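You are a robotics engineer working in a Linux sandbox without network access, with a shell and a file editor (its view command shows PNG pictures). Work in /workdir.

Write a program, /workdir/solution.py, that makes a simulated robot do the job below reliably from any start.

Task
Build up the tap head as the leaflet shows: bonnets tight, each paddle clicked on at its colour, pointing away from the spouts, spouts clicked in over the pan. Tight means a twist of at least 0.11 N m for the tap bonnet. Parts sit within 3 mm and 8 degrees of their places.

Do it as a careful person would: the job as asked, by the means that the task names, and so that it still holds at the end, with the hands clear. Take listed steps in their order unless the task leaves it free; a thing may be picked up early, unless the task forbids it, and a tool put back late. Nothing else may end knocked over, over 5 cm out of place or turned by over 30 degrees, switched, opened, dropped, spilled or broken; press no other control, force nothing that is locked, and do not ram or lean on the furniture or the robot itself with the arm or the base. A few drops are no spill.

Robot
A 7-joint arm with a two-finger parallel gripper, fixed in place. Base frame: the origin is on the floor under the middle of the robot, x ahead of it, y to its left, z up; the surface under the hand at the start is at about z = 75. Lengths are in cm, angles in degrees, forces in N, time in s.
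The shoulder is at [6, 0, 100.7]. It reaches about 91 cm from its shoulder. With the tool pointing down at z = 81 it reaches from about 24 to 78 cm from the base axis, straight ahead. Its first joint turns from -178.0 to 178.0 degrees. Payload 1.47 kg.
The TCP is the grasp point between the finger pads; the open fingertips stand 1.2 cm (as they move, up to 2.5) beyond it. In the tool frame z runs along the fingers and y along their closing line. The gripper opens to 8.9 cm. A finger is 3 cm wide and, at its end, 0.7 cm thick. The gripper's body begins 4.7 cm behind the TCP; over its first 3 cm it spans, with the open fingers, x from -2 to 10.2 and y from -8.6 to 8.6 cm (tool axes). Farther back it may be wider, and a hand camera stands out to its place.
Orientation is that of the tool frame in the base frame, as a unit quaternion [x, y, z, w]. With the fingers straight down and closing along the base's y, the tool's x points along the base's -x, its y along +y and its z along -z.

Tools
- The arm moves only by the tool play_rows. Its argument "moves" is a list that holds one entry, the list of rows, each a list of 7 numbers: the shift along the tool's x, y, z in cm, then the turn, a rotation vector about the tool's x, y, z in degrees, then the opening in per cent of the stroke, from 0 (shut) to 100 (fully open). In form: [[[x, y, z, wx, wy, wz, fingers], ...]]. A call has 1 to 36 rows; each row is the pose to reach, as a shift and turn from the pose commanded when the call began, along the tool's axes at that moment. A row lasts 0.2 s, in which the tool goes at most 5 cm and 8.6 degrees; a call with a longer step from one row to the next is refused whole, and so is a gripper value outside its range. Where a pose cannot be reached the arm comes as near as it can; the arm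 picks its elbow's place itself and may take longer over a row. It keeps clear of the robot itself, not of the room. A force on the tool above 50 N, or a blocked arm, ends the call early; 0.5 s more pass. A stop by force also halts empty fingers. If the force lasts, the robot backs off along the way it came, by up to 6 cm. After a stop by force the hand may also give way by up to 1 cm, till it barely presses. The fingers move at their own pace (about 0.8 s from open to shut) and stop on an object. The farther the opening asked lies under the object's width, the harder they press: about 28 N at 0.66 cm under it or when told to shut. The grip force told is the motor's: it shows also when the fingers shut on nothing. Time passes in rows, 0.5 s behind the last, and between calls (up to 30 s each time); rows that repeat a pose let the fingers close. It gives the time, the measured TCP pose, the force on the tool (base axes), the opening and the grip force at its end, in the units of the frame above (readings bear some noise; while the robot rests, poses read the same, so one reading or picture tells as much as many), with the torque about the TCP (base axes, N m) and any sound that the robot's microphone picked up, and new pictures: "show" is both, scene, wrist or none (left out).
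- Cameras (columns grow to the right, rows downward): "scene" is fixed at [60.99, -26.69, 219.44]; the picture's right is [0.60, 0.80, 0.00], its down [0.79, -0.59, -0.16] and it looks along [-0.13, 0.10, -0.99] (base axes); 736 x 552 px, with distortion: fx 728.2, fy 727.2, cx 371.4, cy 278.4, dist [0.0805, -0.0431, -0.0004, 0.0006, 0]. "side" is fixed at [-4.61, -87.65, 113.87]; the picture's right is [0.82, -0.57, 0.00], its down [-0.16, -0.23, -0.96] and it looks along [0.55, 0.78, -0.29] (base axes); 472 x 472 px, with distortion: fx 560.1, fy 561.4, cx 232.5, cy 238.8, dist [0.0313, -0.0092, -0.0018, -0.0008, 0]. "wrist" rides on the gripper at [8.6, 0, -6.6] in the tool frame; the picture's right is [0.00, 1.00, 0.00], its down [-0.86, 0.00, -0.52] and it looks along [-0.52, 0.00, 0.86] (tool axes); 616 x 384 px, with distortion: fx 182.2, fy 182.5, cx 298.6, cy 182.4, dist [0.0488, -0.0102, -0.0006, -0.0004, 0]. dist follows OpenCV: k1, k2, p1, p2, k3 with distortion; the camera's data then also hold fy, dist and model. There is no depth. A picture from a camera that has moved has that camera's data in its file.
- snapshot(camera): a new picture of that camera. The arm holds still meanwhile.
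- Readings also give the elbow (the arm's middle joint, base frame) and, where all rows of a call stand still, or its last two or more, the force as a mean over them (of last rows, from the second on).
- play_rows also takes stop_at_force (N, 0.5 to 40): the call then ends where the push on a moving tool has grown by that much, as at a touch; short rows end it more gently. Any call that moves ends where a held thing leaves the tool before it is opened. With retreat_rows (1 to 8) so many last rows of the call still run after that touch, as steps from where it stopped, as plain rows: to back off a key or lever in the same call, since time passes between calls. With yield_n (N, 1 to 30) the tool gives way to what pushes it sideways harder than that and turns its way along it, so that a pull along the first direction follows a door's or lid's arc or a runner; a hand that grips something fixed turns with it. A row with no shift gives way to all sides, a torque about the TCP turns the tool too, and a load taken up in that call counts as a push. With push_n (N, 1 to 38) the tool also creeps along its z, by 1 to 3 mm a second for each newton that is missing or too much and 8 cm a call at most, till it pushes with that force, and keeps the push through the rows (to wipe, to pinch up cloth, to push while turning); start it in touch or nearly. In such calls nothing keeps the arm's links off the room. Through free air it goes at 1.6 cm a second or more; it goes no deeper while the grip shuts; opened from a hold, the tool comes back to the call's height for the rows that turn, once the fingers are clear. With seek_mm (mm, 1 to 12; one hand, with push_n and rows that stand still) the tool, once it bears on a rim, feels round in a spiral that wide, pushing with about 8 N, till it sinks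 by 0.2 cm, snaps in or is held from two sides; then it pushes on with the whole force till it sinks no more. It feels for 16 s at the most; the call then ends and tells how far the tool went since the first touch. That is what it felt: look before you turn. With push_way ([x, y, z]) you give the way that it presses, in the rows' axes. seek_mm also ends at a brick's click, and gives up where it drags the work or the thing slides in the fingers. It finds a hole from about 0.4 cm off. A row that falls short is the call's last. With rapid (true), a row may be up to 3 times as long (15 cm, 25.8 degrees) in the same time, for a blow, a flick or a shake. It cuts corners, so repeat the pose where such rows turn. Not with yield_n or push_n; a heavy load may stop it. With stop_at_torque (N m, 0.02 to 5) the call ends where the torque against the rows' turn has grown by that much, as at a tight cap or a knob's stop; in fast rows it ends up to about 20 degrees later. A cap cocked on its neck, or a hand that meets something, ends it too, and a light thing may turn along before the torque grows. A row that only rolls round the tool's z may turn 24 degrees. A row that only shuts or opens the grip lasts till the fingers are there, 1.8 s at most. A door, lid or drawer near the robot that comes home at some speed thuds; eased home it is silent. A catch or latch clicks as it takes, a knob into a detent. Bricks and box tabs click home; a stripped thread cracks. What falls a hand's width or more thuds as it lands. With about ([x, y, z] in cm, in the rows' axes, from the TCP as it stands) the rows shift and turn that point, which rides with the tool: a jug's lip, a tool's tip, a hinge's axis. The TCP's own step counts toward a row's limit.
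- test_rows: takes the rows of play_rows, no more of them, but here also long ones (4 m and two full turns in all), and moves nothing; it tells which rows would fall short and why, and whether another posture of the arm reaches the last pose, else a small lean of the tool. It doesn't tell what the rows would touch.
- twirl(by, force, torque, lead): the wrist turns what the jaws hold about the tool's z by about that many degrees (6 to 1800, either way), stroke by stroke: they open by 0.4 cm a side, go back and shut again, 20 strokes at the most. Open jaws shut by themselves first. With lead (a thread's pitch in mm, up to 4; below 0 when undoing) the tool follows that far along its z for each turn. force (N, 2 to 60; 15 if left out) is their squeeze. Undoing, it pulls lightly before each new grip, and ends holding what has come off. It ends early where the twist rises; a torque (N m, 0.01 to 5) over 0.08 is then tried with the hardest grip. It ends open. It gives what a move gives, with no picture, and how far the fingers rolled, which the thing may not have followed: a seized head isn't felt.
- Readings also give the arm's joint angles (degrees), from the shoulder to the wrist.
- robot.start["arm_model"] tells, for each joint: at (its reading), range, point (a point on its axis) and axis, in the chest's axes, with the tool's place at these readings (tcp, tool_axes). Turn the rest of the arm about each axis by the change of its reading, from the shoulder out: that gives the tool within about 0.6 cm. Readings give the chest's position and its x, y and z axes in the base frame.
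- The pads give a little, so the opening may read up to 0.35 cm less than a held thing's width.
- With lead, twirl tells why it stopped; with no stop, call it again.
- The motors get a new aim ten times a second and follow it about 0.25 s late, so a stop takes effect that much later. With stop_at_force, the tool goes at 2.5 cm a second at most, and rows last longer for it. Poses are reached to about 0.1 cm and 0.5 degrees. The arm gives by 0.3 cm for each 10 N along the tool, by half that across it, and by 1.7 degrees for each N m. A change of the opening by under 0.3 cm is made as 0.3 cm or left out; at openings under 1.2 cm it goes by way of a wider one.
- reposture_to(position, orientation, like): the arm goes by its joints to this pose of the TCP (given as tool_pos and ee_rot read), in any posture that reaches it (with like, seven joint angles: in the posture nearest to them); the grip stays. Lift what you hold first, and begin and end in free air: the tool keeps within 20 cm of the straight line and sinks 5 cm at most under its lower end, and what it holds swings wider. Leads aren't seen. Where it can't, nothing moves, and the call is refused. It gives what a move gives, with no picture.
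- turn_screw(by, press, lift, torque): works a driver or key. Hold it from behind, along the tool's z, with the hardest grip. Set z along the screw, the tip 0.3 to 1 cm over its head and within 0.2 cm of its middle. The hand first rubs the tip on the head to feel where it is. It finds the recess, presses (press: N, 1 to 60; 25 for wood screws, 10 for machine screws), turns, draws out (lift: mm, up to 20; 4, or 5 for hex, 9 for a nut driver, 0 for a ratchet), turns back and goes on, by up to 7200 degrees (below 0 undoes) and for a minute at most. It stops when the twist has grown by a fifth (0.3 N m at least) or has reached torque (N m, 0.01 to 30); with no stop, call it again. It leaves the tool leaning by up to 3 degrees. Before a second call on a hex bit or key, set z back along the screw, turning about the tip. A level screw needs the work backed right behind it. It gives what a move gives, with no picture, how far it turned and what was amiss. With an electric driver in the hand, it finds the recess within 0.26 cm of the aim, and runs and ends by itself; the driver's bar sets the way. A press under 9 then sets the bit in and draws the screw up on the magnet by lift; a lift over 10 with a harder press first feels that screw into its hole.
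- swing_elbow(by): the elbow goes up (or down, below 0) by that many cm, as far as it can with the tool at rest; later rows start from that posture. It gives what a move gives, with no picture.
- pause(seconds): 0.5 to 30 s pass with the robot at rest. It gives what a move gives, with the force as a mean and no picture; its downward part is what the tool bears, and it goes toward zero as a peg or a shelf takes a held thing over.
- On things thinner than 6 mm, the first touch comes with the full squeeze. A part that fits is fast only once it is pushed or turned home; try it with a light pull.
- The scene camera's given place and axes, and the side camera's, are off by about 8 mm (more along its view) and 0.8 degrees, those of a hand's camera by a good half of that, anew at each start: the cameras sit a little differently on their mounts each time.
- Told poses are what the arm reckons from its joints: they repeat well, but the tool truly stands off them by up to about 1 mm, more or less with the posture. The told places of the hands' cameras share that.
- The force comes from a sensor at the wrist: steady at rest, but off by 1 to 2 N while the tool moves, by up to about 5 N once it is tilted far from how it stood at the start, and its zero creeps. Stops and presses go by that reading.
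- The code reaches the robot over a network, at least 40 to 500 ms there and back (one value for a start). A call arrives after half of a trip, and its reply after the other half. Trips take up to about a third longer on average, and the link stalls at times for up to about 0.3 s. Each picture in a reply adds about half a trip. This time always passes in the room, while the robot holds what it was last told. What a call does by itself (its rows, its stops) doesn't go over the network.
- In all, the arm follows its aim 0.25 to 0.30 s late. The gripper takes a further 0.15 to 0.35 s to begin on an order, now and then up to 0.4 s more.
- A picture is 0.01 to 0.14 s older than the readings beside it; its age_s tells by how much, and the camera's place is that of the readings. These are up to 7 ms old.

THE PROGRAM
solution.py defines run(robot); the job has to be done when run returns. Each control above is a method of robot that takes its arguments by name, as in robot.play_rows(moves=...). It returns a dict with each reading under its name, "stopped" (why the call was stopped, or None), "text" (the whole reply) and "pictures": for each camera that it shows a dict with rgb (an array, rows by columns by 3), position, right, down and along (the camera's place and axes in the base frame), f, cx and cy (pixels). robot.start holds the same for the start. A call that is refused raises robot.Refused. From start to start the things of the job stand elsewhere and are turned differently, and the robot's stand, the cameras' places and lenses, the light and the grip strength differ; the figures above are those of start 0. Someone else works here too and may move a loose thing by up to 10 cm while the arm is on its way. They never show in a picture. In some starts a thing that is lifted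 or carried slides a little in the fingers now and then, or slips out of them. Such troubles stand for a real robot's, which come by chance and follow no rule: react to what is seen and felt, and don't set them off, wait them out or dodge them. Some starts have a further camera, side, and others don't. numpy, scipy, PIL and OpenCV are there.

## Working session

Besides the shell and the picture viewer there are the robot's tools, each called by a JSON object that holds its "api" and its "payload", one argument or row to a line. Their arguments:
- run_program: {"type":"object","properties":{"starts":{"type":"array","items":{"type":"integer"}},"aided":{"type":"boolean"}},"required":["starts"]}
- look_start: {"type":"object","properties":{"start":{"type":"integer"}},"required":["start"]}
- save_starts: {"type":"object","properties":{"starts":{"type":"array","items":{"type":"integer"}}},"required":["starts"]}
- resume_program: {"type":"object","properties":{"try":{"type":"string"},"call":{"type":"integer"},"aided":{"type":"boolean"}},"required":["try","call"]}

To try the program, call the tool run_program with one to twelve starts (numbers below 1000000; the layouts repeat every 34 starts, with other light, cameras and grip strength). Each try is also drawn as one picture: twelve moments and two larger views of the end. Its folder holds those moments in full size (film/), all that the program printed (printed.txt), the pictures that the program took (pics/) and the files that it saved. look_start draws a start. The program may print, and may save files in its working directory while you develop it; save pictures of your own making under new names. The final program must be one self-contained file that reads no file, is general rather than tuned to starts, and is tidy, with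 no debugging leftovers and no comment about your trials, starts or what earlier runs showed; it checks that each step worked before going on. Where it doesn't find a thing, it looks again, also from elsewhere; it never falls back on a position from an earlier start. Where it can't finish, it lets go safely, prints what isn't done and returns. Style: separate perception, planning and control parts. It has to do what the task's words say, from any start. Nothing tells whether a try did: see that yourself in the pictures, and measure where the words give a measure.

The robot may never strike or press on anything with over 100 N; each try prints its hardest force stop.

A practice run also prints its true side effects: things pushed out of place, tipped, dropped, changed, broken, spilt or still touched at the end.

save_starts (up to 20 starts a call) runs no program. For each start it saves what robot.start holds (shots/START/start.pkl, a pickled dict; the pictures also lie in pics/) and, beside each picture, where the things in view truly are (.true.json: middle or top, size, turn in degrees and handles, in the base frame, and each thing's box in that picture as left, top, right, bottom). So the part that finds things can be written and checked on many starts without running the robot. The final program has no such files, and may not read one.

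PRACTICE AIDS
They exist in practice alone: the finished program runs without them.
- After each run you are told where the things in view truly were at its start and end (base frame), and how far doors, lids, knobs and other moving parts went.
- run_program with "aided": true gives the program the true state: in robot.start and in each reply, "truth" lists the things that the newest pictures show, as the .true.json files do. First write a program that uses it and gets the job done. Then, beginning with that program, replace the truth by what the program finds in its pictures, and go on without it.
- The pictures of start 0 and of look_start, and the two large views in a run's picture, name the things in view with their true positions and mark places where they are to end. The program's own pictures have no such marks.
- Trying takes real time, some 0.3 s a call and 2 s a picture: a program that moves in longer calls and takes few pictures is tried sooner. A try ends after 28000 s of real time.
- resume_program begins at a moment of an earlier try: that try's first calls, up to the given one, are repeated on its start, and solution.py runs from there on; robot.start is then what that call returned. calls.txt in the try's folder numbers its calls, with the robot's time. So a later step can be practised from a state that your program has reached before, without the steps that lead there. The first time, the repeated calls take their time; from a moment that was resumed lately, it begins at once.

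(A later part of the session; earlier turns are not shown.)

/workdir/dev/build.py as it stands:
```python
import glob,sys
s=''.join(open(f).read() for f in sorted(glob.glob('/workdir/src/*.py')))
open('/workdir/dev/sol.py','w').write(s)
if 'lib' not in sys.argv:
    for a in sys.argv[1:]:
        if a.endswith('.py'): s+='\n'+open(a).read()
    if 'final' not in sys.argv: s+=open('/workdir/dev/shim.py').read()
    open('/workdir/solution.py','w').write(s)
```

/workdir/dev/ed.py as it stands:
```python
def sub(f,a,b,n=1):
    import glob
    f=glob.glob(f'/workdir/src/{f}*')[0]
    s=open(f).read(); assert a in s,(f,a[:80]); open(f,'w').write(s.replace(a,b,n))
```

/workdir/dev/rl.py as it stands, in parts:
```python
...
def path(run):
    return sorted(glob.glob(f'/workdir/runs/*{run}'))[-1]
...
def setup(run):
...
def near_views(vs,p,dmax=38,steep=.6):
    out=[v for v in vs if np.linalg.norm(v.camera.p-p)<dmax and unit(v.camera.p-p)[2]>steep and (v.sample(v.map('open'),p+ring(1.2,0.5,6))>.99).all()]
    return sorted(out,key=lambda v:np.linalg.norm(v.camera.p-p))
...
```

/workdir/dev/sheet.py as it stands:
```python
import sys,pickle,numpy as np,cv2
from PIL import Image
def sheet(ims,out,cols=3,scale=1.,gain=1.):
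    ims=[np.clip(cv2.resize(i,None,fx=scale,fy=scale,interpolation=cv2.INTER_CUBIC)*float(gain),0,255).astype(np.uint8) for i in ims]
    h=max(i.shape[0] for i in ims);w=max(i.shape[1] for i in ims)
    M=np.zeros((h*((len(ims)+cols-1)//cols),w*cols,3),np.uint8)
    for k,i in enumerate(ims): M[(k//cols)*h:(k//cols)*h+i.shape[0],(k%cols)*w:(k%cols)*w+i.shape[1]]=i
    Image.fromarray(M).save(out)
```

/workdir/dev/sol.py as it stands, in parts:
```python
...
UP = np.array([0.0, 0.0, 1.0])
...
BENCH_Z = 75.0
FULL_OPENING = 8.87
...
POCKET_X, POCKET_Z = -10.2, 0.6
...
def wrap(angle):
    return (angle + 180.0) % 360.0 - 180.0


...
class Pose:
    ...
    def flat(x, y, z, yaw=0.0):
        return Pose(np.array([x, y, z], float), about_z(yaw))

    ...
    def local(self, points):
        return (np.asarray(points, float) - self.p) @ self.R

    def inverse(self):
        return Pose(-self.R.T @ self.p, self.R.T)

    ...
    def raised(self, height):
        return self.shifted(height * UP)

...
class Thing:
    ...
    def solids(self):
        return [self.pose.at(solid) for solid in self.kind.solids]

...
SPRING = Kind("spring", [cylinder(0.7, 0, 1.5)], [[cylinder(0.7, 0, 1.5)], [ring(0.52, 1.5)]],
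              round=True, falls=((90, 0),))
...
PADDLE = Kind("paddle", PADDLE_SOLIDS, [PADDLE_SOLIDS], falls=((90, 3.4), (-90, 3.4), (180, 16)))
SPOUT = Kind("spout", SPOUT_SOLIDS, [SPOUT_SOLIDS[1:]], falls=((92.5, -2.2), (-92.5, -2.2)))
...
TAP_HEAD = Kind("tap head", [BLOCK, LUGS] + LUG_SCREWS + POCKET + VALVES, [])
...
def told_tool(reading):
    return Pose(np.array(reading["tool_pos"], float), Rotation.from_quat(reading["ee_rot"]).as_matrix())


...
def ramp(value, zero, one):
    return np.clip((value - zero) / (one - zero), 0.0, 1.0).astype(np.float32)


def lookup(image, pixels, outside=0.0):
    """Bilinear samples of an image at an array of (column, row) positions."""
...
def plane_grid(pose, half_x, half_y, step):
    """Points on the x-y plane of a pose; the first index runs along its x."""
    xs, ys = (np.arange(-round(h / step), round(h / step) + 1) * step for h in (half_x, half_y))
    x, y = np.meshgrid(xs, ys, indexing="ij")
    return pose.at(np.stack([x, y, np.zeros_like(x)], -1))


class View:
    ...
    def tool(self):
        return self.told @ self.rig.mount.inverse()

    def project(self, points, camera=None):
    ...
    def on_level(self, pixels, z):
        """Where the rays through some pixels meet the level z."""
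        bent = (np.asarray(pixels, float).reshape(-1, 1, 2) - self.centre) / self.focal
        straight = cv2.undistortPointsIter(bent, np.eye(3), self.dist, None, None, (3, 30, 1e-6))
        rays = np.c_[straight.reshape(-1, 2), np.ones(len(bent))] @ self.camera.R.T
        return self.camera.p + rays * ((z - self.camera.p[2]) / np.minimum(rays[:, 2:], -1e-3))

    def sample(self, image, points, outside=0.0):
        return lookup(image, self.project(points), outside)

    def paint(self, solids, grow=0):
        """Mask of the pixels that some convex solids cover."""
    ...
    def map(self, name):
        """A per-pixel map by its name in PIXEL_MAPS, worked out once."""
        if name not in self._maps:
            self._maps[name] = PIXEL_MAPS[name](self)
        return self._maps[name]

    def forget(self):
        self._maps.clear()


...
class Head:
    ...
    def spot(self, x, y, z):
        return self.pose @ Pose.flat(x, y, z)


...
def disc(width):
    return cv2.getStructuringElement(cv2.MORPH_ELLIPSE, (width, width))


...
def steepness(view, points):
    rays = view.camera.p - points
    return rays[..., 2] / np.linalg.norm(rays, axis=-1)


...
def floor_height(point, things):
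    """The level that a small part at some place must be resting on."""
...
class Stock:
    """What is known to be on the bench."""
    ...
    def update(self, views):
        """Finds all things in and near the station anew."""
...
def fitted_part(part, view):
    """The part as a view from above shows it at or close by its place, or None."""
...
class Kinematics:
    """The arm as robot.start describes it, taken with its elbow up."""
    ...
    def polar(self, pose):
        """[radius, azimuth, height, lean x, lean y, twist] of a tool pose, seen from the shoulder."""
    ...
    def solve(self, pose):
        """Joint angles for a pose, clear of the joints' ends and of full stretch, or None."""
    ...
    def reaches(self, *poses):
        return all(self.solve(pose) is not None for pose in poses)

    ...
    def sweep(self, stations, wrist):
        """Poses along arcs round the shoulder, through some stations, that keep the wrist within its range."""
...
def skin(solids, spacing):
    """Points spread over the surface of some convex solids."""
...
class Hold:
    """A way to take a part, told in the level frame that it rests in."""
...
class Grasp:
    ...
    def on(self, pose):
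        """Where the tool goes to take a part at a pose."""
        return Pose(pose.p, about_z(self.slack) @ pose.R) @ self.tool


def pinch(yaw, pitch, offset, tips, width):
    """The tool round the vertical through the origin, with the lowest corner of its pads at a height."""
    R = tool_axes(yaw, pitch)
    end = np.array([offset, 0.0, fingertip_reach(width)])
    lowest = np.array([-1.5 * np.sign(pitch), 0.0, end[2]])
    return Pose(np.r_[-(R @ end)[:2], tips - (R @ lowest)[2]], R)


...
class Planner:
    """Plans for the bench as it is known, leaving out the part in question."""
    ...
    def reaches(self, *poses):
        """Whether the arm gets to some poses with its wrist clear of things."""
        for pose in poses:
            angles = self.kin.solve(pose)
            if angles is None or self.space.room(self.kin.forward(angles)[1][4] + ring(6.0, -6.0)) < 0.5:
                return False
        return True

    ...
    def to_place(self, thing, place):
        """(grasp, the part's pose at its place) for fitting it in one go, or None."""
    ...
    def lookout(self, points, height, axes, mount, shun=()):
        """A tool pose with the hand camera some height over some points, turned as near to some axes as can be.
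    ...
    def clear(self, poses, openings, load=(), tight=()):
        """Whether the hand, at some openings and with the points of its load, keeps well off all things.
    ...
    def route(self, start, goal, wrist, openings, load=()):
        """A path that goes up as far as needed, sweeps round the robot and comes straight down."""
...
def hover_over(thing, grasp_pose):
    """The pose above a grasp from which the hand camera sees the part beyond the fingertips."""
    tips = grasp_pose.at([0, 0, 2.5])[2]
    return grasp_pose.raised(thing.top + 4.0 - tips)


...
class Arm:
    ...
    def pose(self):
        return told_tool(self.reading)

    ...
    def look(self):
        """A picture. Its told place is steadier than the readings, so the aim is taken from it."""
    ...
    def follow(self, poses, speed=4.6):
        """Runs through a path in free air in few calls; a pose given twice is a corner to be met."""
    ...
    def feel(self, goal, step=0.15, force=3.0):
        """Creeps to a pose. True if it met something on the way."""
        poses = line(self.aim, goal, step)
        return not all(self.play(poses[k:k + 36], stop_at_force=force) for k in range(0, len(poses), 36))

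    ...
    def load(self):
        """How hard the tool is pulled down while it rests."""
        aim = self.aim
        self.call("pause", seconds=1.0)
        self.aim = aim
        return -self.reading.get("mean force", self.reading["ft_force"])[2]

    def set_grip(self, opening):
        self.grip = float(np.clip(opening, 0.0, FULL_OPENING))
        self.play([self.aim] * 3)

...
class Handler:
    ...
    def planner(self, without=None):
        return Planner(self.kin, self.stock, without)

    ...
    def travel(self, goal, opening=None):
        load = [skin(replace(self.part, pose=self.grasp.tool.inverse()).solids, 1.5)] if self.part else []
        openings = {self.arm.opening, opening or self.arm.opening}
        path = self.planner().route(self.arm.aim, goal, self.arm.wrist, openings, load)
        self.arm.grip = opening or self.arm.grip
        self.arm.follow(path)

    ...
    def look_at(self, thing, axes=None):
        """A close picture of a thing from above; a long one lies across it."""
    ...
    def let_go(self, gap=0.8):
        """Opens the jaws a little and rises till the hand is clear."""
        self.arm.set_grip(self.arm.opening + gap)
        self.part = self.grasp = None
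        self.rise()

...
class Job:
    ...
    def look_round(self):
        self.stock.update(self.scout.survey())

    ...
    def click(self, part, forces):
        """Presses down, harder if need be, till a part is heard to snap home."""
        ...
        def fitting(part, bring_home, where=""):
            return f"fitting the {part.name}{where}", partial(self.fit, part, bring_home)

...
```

```bash
cd /workdir && cat > /tmp/a.py <<'E'
from rl import *
import re
for s in (145,153,154,156,159,162,163,165,169):
    run=f'023_start{s}'; log,vs,rig,head=setup(run); out=open(path(run)+'/out.txt').read().splitlines()
    row=[]
    for k,l in enumerate(out):
        if 'took spout' in l:
            i=int(re.match(r'\[(\d+)',l)[1]); tk=told_tool(log[i][2])
            # truth of the spout taken
            T=[t for v in vs if v.i<i and v.i>i-8 for t in v.truth if 'spout' in t['name']]
            t=min(map(true_thing,T),key=lambda t:np.linalg.norm((t.pose.p-tk.p)[:2])); g=wrap(t.pose.yaw-tk.yaw) if np.linalg.norm((t.pose.p-tk.p)[:2])<1.5 else np.nan
            rest=out[k:k+12]; e=[x for x in rest if 'eased' in x]; f=[x for x in rest if 'fitted spout' in x]
            if e and f:
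                j=int(re.match(r'\[(\d+)',e[0])[1]); row.append(f"g{g:.0f} tool{wrap(told_tool(log[j][2]).yaw-head.pose.yaw):.1f} seen{f[0].split()[-1]}")
    print(s,' | '.join(row))
    for l in out:
        if 'fitted pan' in l or 'fitted grille' in l:
            i=int(re.match(r'\[(\d+)',l)[1]); n=l.split()[2]; t=[t for t in log[i][2].get('truth',[]) if n in t['name']]
            if t and float(l.split()[3])>.6: print('    ',l[5:50],'true',(head.pose.local(t[0]['centre'])[:2]-[POCKET_X,0]).round(2),t[0]['centre'])
E
dev/py /tmp/a.py
```

```text
145 gnan tool-0.0 seen0.3 | g-4 tool0.5 seen2.0 | g-3 tool-0.4 seen0.1
       fitted pan 0.82 [-0.09  0.09  0.  ] -0.4 true [-0.06  0.07] [45.2, 1.1, 76.6]
       fitted grille 0.83 [ 0.27 -0.14  0.  ] 0.4 true [ 0.24 -0.13] [45.5, 0.9, 77.6]
        fitted grille 0.84 [ 0.27 -0.14  0.  ] 0.4 true [ 0.24 -0.13] [45.5, 0.9, 77.6]
        fitted grille 0.85 [ 0.23 -0.05  0.  ] 0.0 true [0.14 0.07] [45.4, 1.1, 77.6]
153 gnan tool0.2 seen-0.4 | g1 tool0.8 seen1.1 | g-2 tool-0.1 seen-1.5
       fitted pan 0.83 [-0.05 -0.05  0.  ] 0.4 true [-0.21  0.02] [41.9, 36.2, 76.6]
       fitted grille 0.84 [-0.   -0.05  0.  ] 0.4 true [-0.21  0.02] [41.9, 36.2, 77.6]
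154 gnan tool0.0 seen3.9 | g-1 tool0.0 seen1.8 | g-3 tool0.3 seen4.2
       fitted pan 0.86 [-0.23 -0.    0.  ] 0.0 true [-0.18 -0.  ] [45.1, 1.1, 76.6]
       fitted grille 0.77 [ 0.09 -0.09  0.  ] 0.0 true [0.02 0.  ] [45.3, 1.1, 77.6]
156 g-0 tool0.2 seen0.2 | gnan tool0.2 seen1.1 | g-2 tool0.0 seen-0.3
       fitted pan 0.8 [-0.14 -0.05  0.  ] 0.0 true [-0.17 -0.07] [27.7, 43.2, 76.6]
       fitted grille 0.83 [ 0.05 -0.    0.  ] 0.0 true [-0.1  0. ] [27.7, 43.3, 77.6]
159 gnan tool0.4 seen1.5 | g-2 tool-0.0 seen-0.3 | g-2 tool0.2 seen0.2
       fitted pan 0.82 [-0.09  0.    0.  ] 0.4 true [-0.04  0.08] [45.2, -4.0, 76.6]
        fitted grille 0.86 [-0.    0.05  0.  ] 0.4 true [-0.04  0.08] [45.2, -4.0, 77.6]
162 gnan tool-0.2 seen-0.6 | g-1 tool0.1 seen-0.2 | g2 tool0.1 seen-4.4
       fitted pan 0.85 [-0.05  0.05  0.  ] 0.4 true [-0.02 -0.01] [55.3, 0.9, 76.6]
       fitted grille 0.83 [-0.05  0.09  0.  ] 0.4 true [-0.12 -0.01] [55.2, 0.9, 77.6]
163 g1 tool0.6 seen4.8 | gnan tool0.1 seen-0.9 | g-3 tool-0.0 seen0.0
        fitted pan 0.84 [-0.05 -0.14  0.  ] 0.4 true [-0.12 -0.09] [45.2, 5.9, 76.6]
        fitted grille 0.82 [ 0.14 -0.09  0.  ] 0.4 true [-0.02  0.01] [45.3, 6.0, 77.6]
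165 g-0 tool0.1 seen2.8 | gnan tool-0.4 seen1.3 | g-5 tool0.2 seen2.4
       fitted pan 0.81 [-0.09  0.05  0.  ] 0.0 true [0.03 0.  ] [45.3, 6.1, 76.6]
       fitted grille 0.81 [ 0.05 -0.05  0.  ] -0.4 true [0.03 0.  ] [45.3, 6.1, 77.6]
169 gnan tool-0.0 seen0.2 | g-5 tool0.6 seen5.4 | g-1 tool0.1 seen1.2
       fitted pan 0.84 [-0.18 -0.14  0.  ] 0.0 true [-0.09 -0.13] [45.2, -4.1, 76.6]
        fitted grille 0.89 [-0.14 -0.05  0.  ] 0.4 true [-0.19 -0.13] [45.1, -4.1, 77.6]
```

```bash
cd /workdir && tail -4 runs/023_start169/calls.txt && cat > dev/exp.py <<'E'
def experiment(job, steps):
    arm, hands = job.arm, job.hands
    job.look_round()
    def comb(part, x, z, width, off=0):
        pose = part.pose @ Pose.flat(0, 0, 0, off) @ Pose.flat(x, 0, z) @ pinch(180, 0, 0, 0.0, width)
        hands.travel(pose.raised(6.0), width + 3)
        arm.feel(pose, 0.3, 3.0); arm.load(); f0 = np.array(arm.reading['ft_force'])
        arm.set_grip(width + 0.1); arm.load()
        print(part.name, off, 'force', (arm.reading['ft_force'] - f0).round(1), arm.opening, arm.reading['grip_force'])
        hands.let_go()
        seen = fitted_part(part, hands.look_at(part)); print([ (t['name'], t['yaw']) for t in arm.robot.snapshot(camera='wrist')['truth'] if part.kind.name in t['name']])
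    sp = [t for t in job.stock.fixed if t.kind is SPOUT]; pd = [t for t in job.stock.fixed if t.kind is PADDLE]
    comb(sp[1], -5.2, 5.0, 1.0); comb(sp[2], -5.2, 5.0, 1.0, 10); comb(sp[2], -5.2, 5.0, 1.0)
    comb(pd[1], 3.2, 0, 1.6, 10); comb(pd[1], 3.2, 0, 1.6)
E
echo "023_start169|nothing" > dev/resume.txt && python dev/build.py dev/resume.py dev/exp.py
```

```text
428 1348.4 s swing_elbow
429 1350.4 s play_rows
430 1350.9 s snapshot
431 1353.0 s play_rows
```

{"api": "resume_program", "payload": {
  "try": "023_start169",
  "call": 431,
  "aided": true
}}

```text
start 169: the program ran to its end; ended at 1485 s after 71 calls; force stops 0; side effects: none; picture: runs/024_start169/film.png
truly, at the start (base frame, cm): drip pan middle [33.2, 9.4, 76.0], turned -88.0 degrees; drip grille middle [33.3, -16.7, 76.6], turned -70.0 degrees; tap plunger middle [61.4, 18.6, 77.3], turned -8.0 degrees; tap spring middle [57.0, 24.8, 75.7], turned 159.0 degrees; tap plunger middle [52.9, 28.3, 77.3], turned 41.0 degrees; tap spring middle [57.4, 11.8, 75.7], turned 90.0 degrees; tap plunger middle [41.9, 34.2, 77.3], turned -171.0 degrees; tap spring middle [62.5, 23.6, 75.7], turned -63.0 degrees; tap bonnet middle [40.3, 26.0, 75.9], turned 89.0 degrees; red tap paddle middle [35.3, -34.2, 76.0], turned 79.0 degrees; spout middle [45.0, -28.7, 79.3], turned 5.0 degrees; tap bonnet middle [46.7, 26.7, 75.9], turned -105.0 degrees; yellow tap paddle middle [51.8, -46.1, 76.0], turned 147.0 degrees; spout middle [50.9, -28.1, 79.3], turned 5.0 degrees; tap bonnet middle [49.8, 36.2, 75.9], turned 96.0 degrees; blue tap paddle middle [65.4, -31.6, 76.0], turned 87.0 degrees
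truly, at the end (base frame, cm): drip pan middle [45.3, -4.0, 76.6], turned 90.0 degrees; drip grille middle [45.1, -4.1, 77.6], turned -90.0 degrees; tap plunger middle [55.5, 4.5, 81.9], turned -24.0 degrees; tap spring middle [55.5, 4.6, 81.5], turned 132.0 degrees; tap plunger middle [55.6, -12.4, 81.9], turned 3.0 degrees; tap plunger middle [55.4, -3.9, 81.9], turned 142.0 degrees; tap spring middle [55.5, -3.9, 81.6], turned -99.0 degrees; tap bonnet middle [55.5, -4.0, 81.9], turned 43.0 degrees; red tap paddle middle [57.3, 4.5, 83.8], turned -89.0 degrees; spout middle [48.7, -4.3, 81.6], turned -84.0 degrees; tap bonnet middle [55.5, 4.5, 81.9], turned -154.0 degrees; yellow tap paddle middle [57.4, -4.0, 83.8], turned -90.0 degrees; spout middle [48.7, -12.5, 81.6], turned -89.0 degrees; tap bonnet middle [55.5, -12.5, 81.9], turned 11.0 degrees; blue tap paddle middle [57.4, -12.4, 83.8], turned -89.0 degrees; spout middle [48.7, 4.5, 81.6], turned -89.0 degrees
real 44 cpu 5 | [71] [('red tap paddle', -89.0), ('yellow tap paddle', -90.0), ('blue tap paddle', -89.0)]
```

```bash
cd /workdir && cut -c1-170 runs/024_start169/out.txt; dev/py - <<'E'
from rl import *
log=load('024_start169')
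for i,(n,kw,r,w) in enumerate(log):
    if 'set_grip' in w and 'let_go' not in w: print(i,r['ft_force'],r['moment'],r['opening'],r['grip_force'],r['tool_pos'],r['stopped'])
print(log[-1][2]['text'][:300])
E
```

```text
[26] spout 0 force [ 0.9 -6.  -0.6] 1.2 3.1
[30]   fitted spout 0.38 [0. 0. 0.] 5.6
[31] [('spout', -84.0), ('spout', -89.0)]
[36] spout 10 force [-3.  13.4  3. ] 1.36 7.2
[40]   fitted spout 0.38 [0. 0. 0.] 1.3
[41] [('spout', -84.0), ('spout', -89.0)]
[46] spout 0 force [ 0.  -0.1  0.1] 1.12 0.0
[50]   fitted spout 0.4 [0. 0. 0.] 1.2
[51] [('spout', -84.0), ('spout', -89.0)]
[56] yellow paddle 10 force [ 3.8 -5.5  0.1] 2.16 17.2
[60]   fitted yellow paddle 0.85 [0. 0. 0.] -0.4
[61] [('red tap paddle', -89.0), ('yellow tap paddle', -90.0), ('blue tap paddle', -89.0)]
[66] yellow paddle 0 force [ 0.3 -2.2 -0.1] 1.72 0.7
[70]   fitted yellow paddle 0.85 [0. 0. 0.] -0.4
[71] [('red tap paddle', -89.0), ('yellow tap paddle', -90.0), ('blue tap paddle', -89.0)]
25 [-0.4, -7.4, 0.0] [0.03, -0.09, 0.05] 1.2 3.6 [46.39, -4.4, 85.11] None
35 [-3.6, 12.3, 3.7] [0.51, 0.05, -0.07] 1.36 7.1 [46.29, -12.69, 85.2] None
45 [-0.4, -1.1, 0.6] [0.18, -0.07, 0.01] 1.12 0.1 [46.31, -12.53, 85.2] None
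55 [3.4, -6.6, 0.7] [0.12, -0.03, -0.38] 2.16 17.3 [58.69, -3.97, 85.36] None
65 [-0.6, -2.4, 0.6] [0.09, -0.1, -0.02] 1.72 0.6 [58.67, -4.0, 85.31] None
taken
```

```bash
cd /workdir
cat > /tmp/e.py <<'E'
from ed import sub
sub('55','Hold(1.0, 1.0, (4.9, 4.9), (180,), (0,), slack=','Hold(1.0, 1.0, (4.9, 4.9), (180,), (0,), (1.0,), slack=')
sub('80','''            steps += [fitting(paddle, self.seat_paddle), (f"clicking the {paddle.name} on", partial(self.click_paddle, paddle)),
                      (f"pointing the {paddle.name}", partial(self.point_paddle, paddle))]
''','''            steps += [fitting(paddle, self.seat_paddle), (f"clicking the {paddle.name} on", partial(self.click_paddle, paddle))]
''')
sub('80','''        """Sees that a paddle on its stem points straight back; the jaws, closing on its lever, bring it round."""''',
'''        """Sees that a paddle, still loose on its stem, points straight back; closing jaws bring its lever round."""''')
sub('80','''paddle.pose.yaw)) < 4.0:''','''paddle.pose.yaw)) < 3.5:''')
E
dev/py /tmp/e.py && python dev/build.py lib && cat > /tmp/a.py <<'E'
from rl import *
run='023_start163'; log,vs,rig,head=setup(run); kin=Kinematics(log[0][2])
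sv=[v for v in vs if 'survey' in v.where and 47<v.i<73]; st=Stock(head,[Thing(TAP_HEAD,head.pose)]); st.update(sv)
sp=min([t for t in st.loose if t.kind is SPRING],key=lambda t:np.linalg.norm(t.pose.p-[67.66,35.04,75])); sp.pose=Pose.flat(67.66,35.04,75)
r=log[193][2]; a=told_tool(r); print(kin.polar(a).round(1), r['joint angles'])
g,goal=Planner(kin,st,sp).to_place(sp,head.spot(0,0,6.45)); h=hover_over(sp,g.on(sp.pose)); print(kin.polar(h).round(1),g.opening)
P=Planner(kin,st)
print(P.clear([a],[8.87]),P.clear([h],[8.87]),P.clear([h],[g.opening]),P.clear([h],[8.87],tight=(a,h)),P.reaches(a),P.reaches(h), kin.solve(a))
try: P.route(a,h,r['joint angles'][6],{8.87,g.opening}); print('ok')
except Trouble as e: print(e)
E
dev/py /tmp/a.py
```

```text
[ 63.8  32.7  81.1  -2.5  -4.4 152. ] [22.5, 40.2, 13.9, 88.4, -15.2, 48.9, 37.8]
[ 70.9  29.6  83.    0.   -0.  180.4] 3.0
True False True False True True [33.47122407 39.14447858 -0.10300138 88.90742618 -3.30723249 47.59916209
 30.8494262 ]
no free way for the arm
```

```bash
cd /workdir && cat > /tmp/e.py <<'E'
from ed import sub
sub('80','''        load = [skin(replace(self.part, pose=self.grasp.tool.inverse()).solids, 1.5)] if self.part else []
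        openings = {self.arm.opening, opening or self.arm.opening}
        path = self.planner().route(self.arm.aim, goal, self.arm.wrist, openings, load)
        self.arm.grip = opening or self.arm.grip
        self.arm.follow(path)
''','''        """Goes to a pose. Jaws that are to be narrower there close before, those to be wider open after."""
        load = [skin(replace(self.part, pose=self.grasp.tool.inverse()).solids, 1.5)] if self.part else []
        if opening and opening < self.arm.grip:
            self.arm.set_grip(opening)
        self.arm.follow(self.planner().route(self.arm.aim, goal, self.arm.wrist, self.arm.opening, load))
        if opening and opening > self.arm.grip:
            self.arm.set_grip(opening)
''')
sub('55','def route(self, start, goal, wrist, openings, load=()):','def route(self, start, goal, wrist, opening, load=()):')
sub('55','self.clear(sweep[::-1], sorted(openings), load, tight)','self.clear(sweep[::-1], [opening], load, tight)')
E
dev/py /tmp/e.py && python dev/build.py lib && cat dev/sheet.py | head -20 && cat > /tmp/a.py <<'E'
from rl import *
run='023_start158'; log,vs,rig,head=setup(run)
print(open(path(run)+'/out.txt').read().split('fitting the spout of the blue valve')[1][:400])
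for i in range(393,400): r=log[i][2]; print(i,log[i][0],log[i][3][-40:],r.get('tool_pos'),r.get('opening'),[ (t['centre'],t['tilt'],t['yaw']) for t in r.get('truth',[]) if 'spout' in t['name'] and t['centre'][2]<81], r['text'].split('heard')[1][:30] if 'heard' in r['text'] else '')
p=np.array([47.1,-16.3,77.3]); nv=near_views([v for v in vs if v.i>398],p,45,.5)
print([t for t in nv[0].truth if 'spout' in t['name'] and t['centre'][2]<81])
ims=[]
for v in nv[:12:2]:
    c=v.project(p).round().astype(int); h=60; M=np.array([[3,0,-(c[0]-h)*3],[0,3,-(c[1]-h)*3]],float)
    ims.append(np.clip(cv2.warpAffine(v.rgb,M,(6*h,6*h),flags=cv2.INTER_CUBIC)*1.2,0,255).astype(np.uint8))
cv2.imwrite('v/a.png',np.vstack([np.hstack(ims[:3]),np.hstack(ims[3:6])])[...,::-1])
E
dev/py /tmp/a.py
```

```text
import sys,pickle,numpy as np,cv2
from PIL import Image
def sheet(ims,out,cols=3,scale=1.,gain=1.):
    ims=[np.clip(cv2.resize(i,None,fx=scale,fy=scale,interpolation=cv2.INTER_CUBIC)*float(gain),0,255).astype(np.uint8) for i in ims]
    h=max(i.shape[0] for i in ims);w=max(i.shape[1] for i in ims)
    M=np.zeros((h*((len(ims)+cols-1)//cols),w*cols,3),np.uint8)
    for k,i in enumerate(ims): M[(k//cols)*h:(k//cols)*h+i.shape[0],(k%cols)*w:(k%cols)*w+i.shape[1]]=i
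    Image.fromarray(M).save(out)

[387]   seen spout 0.39 [ 0.07 -0.  ] [ 49.97 -18.38  75.12]
[389]   seen spout 0.42 [ 0. -0.] [ 49.97 -18.38  75.12]
[392]   took spout 0 1.0 27.5 [ 48. -23.  82.   3.   0. 277.]
[396]   load 0.26
[397] While 
393 play_rows ake>draw_from_rack>move>follow>play>call [50.07, -18.47, 82.52] 1.0 [([49.2, -21.1, 79.5], 1, -19.0)] 
394 play_rows >take>draw_from_rack>spiral_in>play>call [50.07, -18.45, 82.52] 1.0 [([49.2, -21.1, 79.5], 1, -19.0)] 
395 play_rows ake>draw_from_rack>move>follow>play>call [50.1, -18.47, 85.09] 1.0 [] 
396 pause pout>fetch>take>draw_from_rack>load>call [50.09, -18.46, 85.07] 1.0 [] 
397 play_rows t_spout>fetch>take>move>follow>play>call [50.03, -18.44, 88.65] 0.0 [([47.1, -16.3, 77.3], 90, 68.0)] 
398 play_rows >free_the_hand>let_go>set_grip>play>call [50.03, -18.44, 88.64] 0.8 [([47.1, -16.3, 77.3], 90, 68.0)] 
399 play_rows e_hand>let_go>rise>move>follow>play>call [50.0, -18.44, 91.68] 0.8 [([47.1, -16.3, 77.3], 90, 68.0)] 
[{'name': 'spout', 'centre': [47.1, -16.3, 77.3], 'size': [1.6, 7.3, 7.9], 'yaw': 68.0, 'tilt': 90, 'foot_top_z': [76.5, 78.1]}]
```

View /workdir/v/a.png

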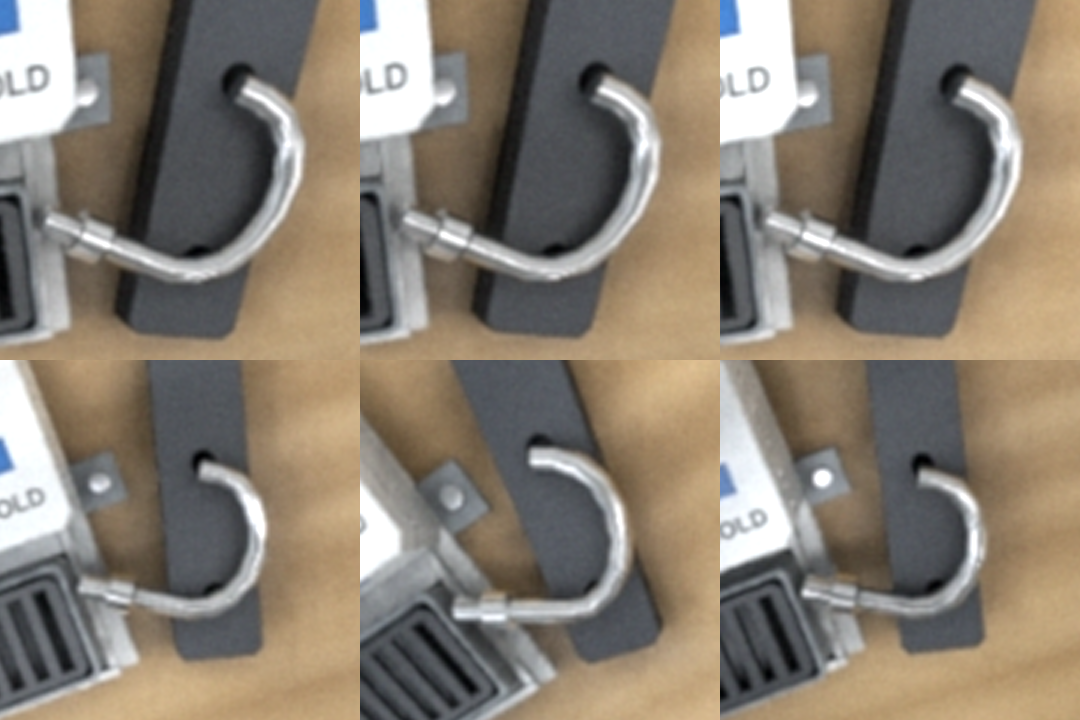

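```bash
cd /workdir
cp -r src dev/src_ctx7 && cat > src/33_stray.py <<'E'

# =============================================================================
# Perception: a part that has been dropped, by what it changes in pictures that are taken again
# =============================================================================

UNSURE = 0.25                                    # what a pixel counts for where a change would not show


def change_map(old, new, level, explained):
    """From 0 to 1, how much each pixel differs between two pictures from one place, but for some solids."""
    rows, columns = new.rgb.shape[:2]
    pixels = np.stack(np.meshgrid(np.linspace(0, columns - 1, columns // 4), np.linspace(0, rows - 1, rows // 4)), -1)
    moves = old.project(new.on_level(pixels, level)).reshape(pixels.shape) - pixels
    pixels = np.stack(np.meshgrid(np.arange(columns), np.arange(rows)), -1) + cv2.resize(moves, (columns, rows))
    before, after = (np.log(cv2.GaussianBlur(rgb, (0, 0), 0.8) + 0.15 * new.map("level"))
                     for rgb in (lookup(old.rgb, pixels), new.rgb))
    shade = cv2.medianBlur(np.clip(128 + 100 * (after - before), 0, 255).astype(np.uint8), 61)
    after = after - (shade.astype(np.float32) - 128) / 100
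    near = np.ones((3, 3), np.uint8)
    outside = np.maximum(after - cv2.dilate(before, near), cv2.erode(before, near) - after).max(-1)
    change = cv2.morphologyEx(ramp(outside, 0.05, 0.2), cv2.MORPH_CLOSE, disc(5))
    shown = (new.map("open") * lookup(old.map("open"), pixels) > 0.99) & (new.paint(explained, 2) == 0)
    return np.where(shown, change, UNSURE).astype(np.float32)


def likely_poses(kind, views, changes, around, floor_at):
    """Poses, the best first, in which a part near some place would cover what has changed in all views."""
    def cover(points, blur):
        return np.mean([view.sample(cv2.GaussianBlur(change, (0, 0), blur), points, UNSURE)
                        for view, change in zip(views, changes)], 0)

    def scores(middles, turns, blur):
        points = middles[:, None] + np.einsum("nij,kj->nki", turns.as_matrix(), body)
        sunk = np.clip(floor_at(points) - points[..., 2] - 0.2, 0, 1)
        return (cover(points, blur) - sunk).mean(1)

    rng = np.random.default_rng(0)
    body = skin(kind.solids, 0.4)
    middle = body.mean(0)
    body = rng.choice(body - middle, 60)
    places = plane_grid(Pose.flat(*around), 24, 24, 0.4).reshape(-1, 3)
    places[:, 2] = floor_at(places)
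    places = np.vstack([places + height * UP for height in (0.5, 1.3, 2.1, 3.0, 4.0)])
    odds = cover(places, 1.5) ** 8 * np.exp(-np.linalg.norm((places - around)[:, :2], axis=1) / 8) + 1e-12
    turns = Rotation.random(12000, rng)
    middles = rng.choice(places, len(turns), p=odds / odds.sum()) - turns.apply(rng.choice(body, len(turns)))
    best = np.argsort(-scores(middles, turns, 4.0))[:120]
    spin = 1 / np.linalg.norm(body, axis=1).max()
    for size in np.geomspace(1.0, 0.08, 14):
        best = np.repeat(best, 30)
        steps = rng.normal(0, size, (2, len(best), 3)) * (np.arange(len(best)) % 30 > 0)[:, None]
        middles, turns = middles[best] + 0.5 * steps[0], Rotation.from_rotvec(spin * steps[1]) * turns[best]
        worth = scores(middles, turns, 1 + 3 * size)
        best = worth.reshape(-1, 30).argmax(1) + np.arange(0, len(worth), 30)
    return [(float(worth[k]), Pose(middles[k] - turns[k].apply(middle), turns[k].as_matrix()))
            for k in sorted(best, key=lambda k: -worth[k])]


def find_dropped(part, views, changes, floor_at):
    """A part that fell from where it was last known to be, as it lies now, or None."""
    return None
E
cat > /tmp/e.py <<'E'
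from ed import sub
sub('10','''        self.rgb = np.asarray(picture["rgb"], np.float32)[..., :3]
''','''        self.picture = picture["rgb"]
''')
sub('10','''    @property
    def camera(self):''','''    @property
    def rgb(self):
        return self.map("rgb")

    @property
    def camera(self):''')
sub('10','''PIXEL_MAPS = {
''','''PIXEL_MAPS = {
    "rgb": lambda view: np.asarray(view.picture, np.float32)[..., :3],
''')
sub('05','''    support: float = 0.0                         # how well pictures bear its pose out, 0 to 1
''','''    support: float = 0.0                         # how well pictures bear its pose out, 0 to 1
    fell_after: int = 0                          # if it has been dropped: after how many pictures of the album
''')
sub('30','''not found or not got hold of
''','''not found or not got hold of
    missing: list = field(default_factory=list)      # dropped parts, each where it was last known to be
    album: list = field(default_factory=list)        # (view, the things as they were then)
''')
sub('30','''    def doubt(self, thing):
''','''    def remember(self, views):
        for view, _ in self.album:
            view.forget()
        things = [replace(thing) for thing in self.things]
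        self.album += [(view, things) for view in views]

    def changes_since(self, things):
        """The solids of what is known to have come or gone since there were some things."""
        return [solid for some, others in ((things, self.things), (self.things, things)) for thing in some
                if not any(other.kind.name == thing.kind.name and np.linalg.norm(other.pose.p - thing.pose.p) < 0.7
                           for other in others) for solid in thing.solids]

    def pictures_of(self, part, shun):
        """From the album before a part fell, the four pictures from different places that would show it best."""
        spots = plane_grid(Pose.flat(*part.middle[:2], floor_height(part.middle, self.things) + 1), 6, 6, 1.5)
        ranked = []
        for view, things in self.album[:part.fell_after]:
            telling = view.sample(view.map("open") * (1 - view.paint(self.changes_since(things), 2)), spots)
            distance = max(np.linalg.norm(view.camera.p - spots, axis=-1).mean(), 16)
            ranked.append(((telling * steepness(view, spots)).mean() ** 2 / distance / (1 + shun.count(view)), view, things))
            view.forget()
        chosen = []
        for _, view, things in sorted(ranked, key=lambda entry: -entry[0]):
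            if all(np.linalg.norm(view.camera.p - other.camera.p) > 7 for other, _ in chosen):
                chosen.append((view, things))
        return chosen[:4]

    def doubt(self, thing):
''')
sub('30','''        self.unknown = ground.heights()
''','''        self.unknown = ground.heights()
        self.remember(views)
''')
sub('80','''        self.travel(self.planner().lookout(points, height, axes, self.arm.rig.mount, self.vain_looks), FULL_OPENING)
        return self.arm.look()
''','''        self.travel(self.planner().lookout(points, height, axes, self.arm.rig.mount, self.vain_looks), FULL_OPENING)
        view = self.arm.look()
        self.stock.remember([view])
        return view
''')
sub('80','''    def confirm(self, thing, views, shift):''','''    def trace(self, part):
        """Looks for a dropped part by taking earlier pictures of the place again."""
        views, changes = [], []
        for old, things in self.stock.pictures_of(part, self.retaken):
            self.retaken.append(old)
            with suppress(Trouble):
                self.travel(old.tool, FULL_OPENING)
                views.append(self.arm.look())
                changes.append(change_map(old, views[-1], BENCH_Z + 2, self.stock.changes_since(things)))
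        heights = self.planner().space
        DEV_dump(self, part, views, changes, heights)  # DEV

    def confirm(self, thing, views, shift):''')
sub('80','''        self.vain_looks = []                     # where the camera was when a part did not show
''','''        self.vain_looks = []                     # where the camera was when a part did not show
        self.retaken = []                        # the album's views that have been taken again
''')
E
dev/py /tmp/e.py; python dev/build.py lib; grep -n "def let_go" -B2 -A8 src/80_job.py | head -5; dev/py - <<'E'
from rl import *
log=load('023_start158'); print(log[397][2]['text'][:420]); print(log[397][1].keys(), len(log[397][1]['moves'][0]))
log=load('023_start153'); print(log[283][2]['text'][:300], len(log[283][1]['moves'][0]))
E
```

```text
224-        raise Trouble(f"the {self.part.name} does not go in")
225-
226:    def let_go(self, gap=0.8):
227-        """Opens the jaws a little and rises till the hand is clear."""
228-        self.arm.set_grip(self.arm.opening + gap)
clock: 1250.2
tool_pos: [50.03, -18.44, 88.65]
ee_rot: [0.801, 0.598, 0.001, 0.001]
ft_force: [-0.5, -0.1, -0.3]
moment: [0.02, -0.08, 0.01]
opening: 0.0
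grip_force: 23.2
joint angles: [1.9, 7.6, -25.2, 122.7, 4.2, 50.3, -99.3]
elbow: [14.6, -2.01, 129.11]
joints allow a turn about the tool's z of: [310.0, -70.0]
chest position: [-0.0, 0.01, 100.71]
chest axes: [[1.0, 0.0, 0.0], [0.0, 1.0, 0.0], [0.0, 0.0, 1.0]]
stop
dict_keys(['moves']) 2
clock: 963.1
tool_pos: [66.91, 10.33, 80.88]
ee_rot: [0.174, 0.985, -0.001, -0.001]
ft_force: [0.4, -0.2, 0.2]
moment: [0.04, 0.08, -0.02]
opening: 0.94
grip_force: 0.0
joint angles: [-12.9, 42.6, 29.3, 88.2, -23.7, 55.6, -136.5]
elbow: [29.19, -2.69, 119.22]
joints allow a turn about the tool's z o 22
```

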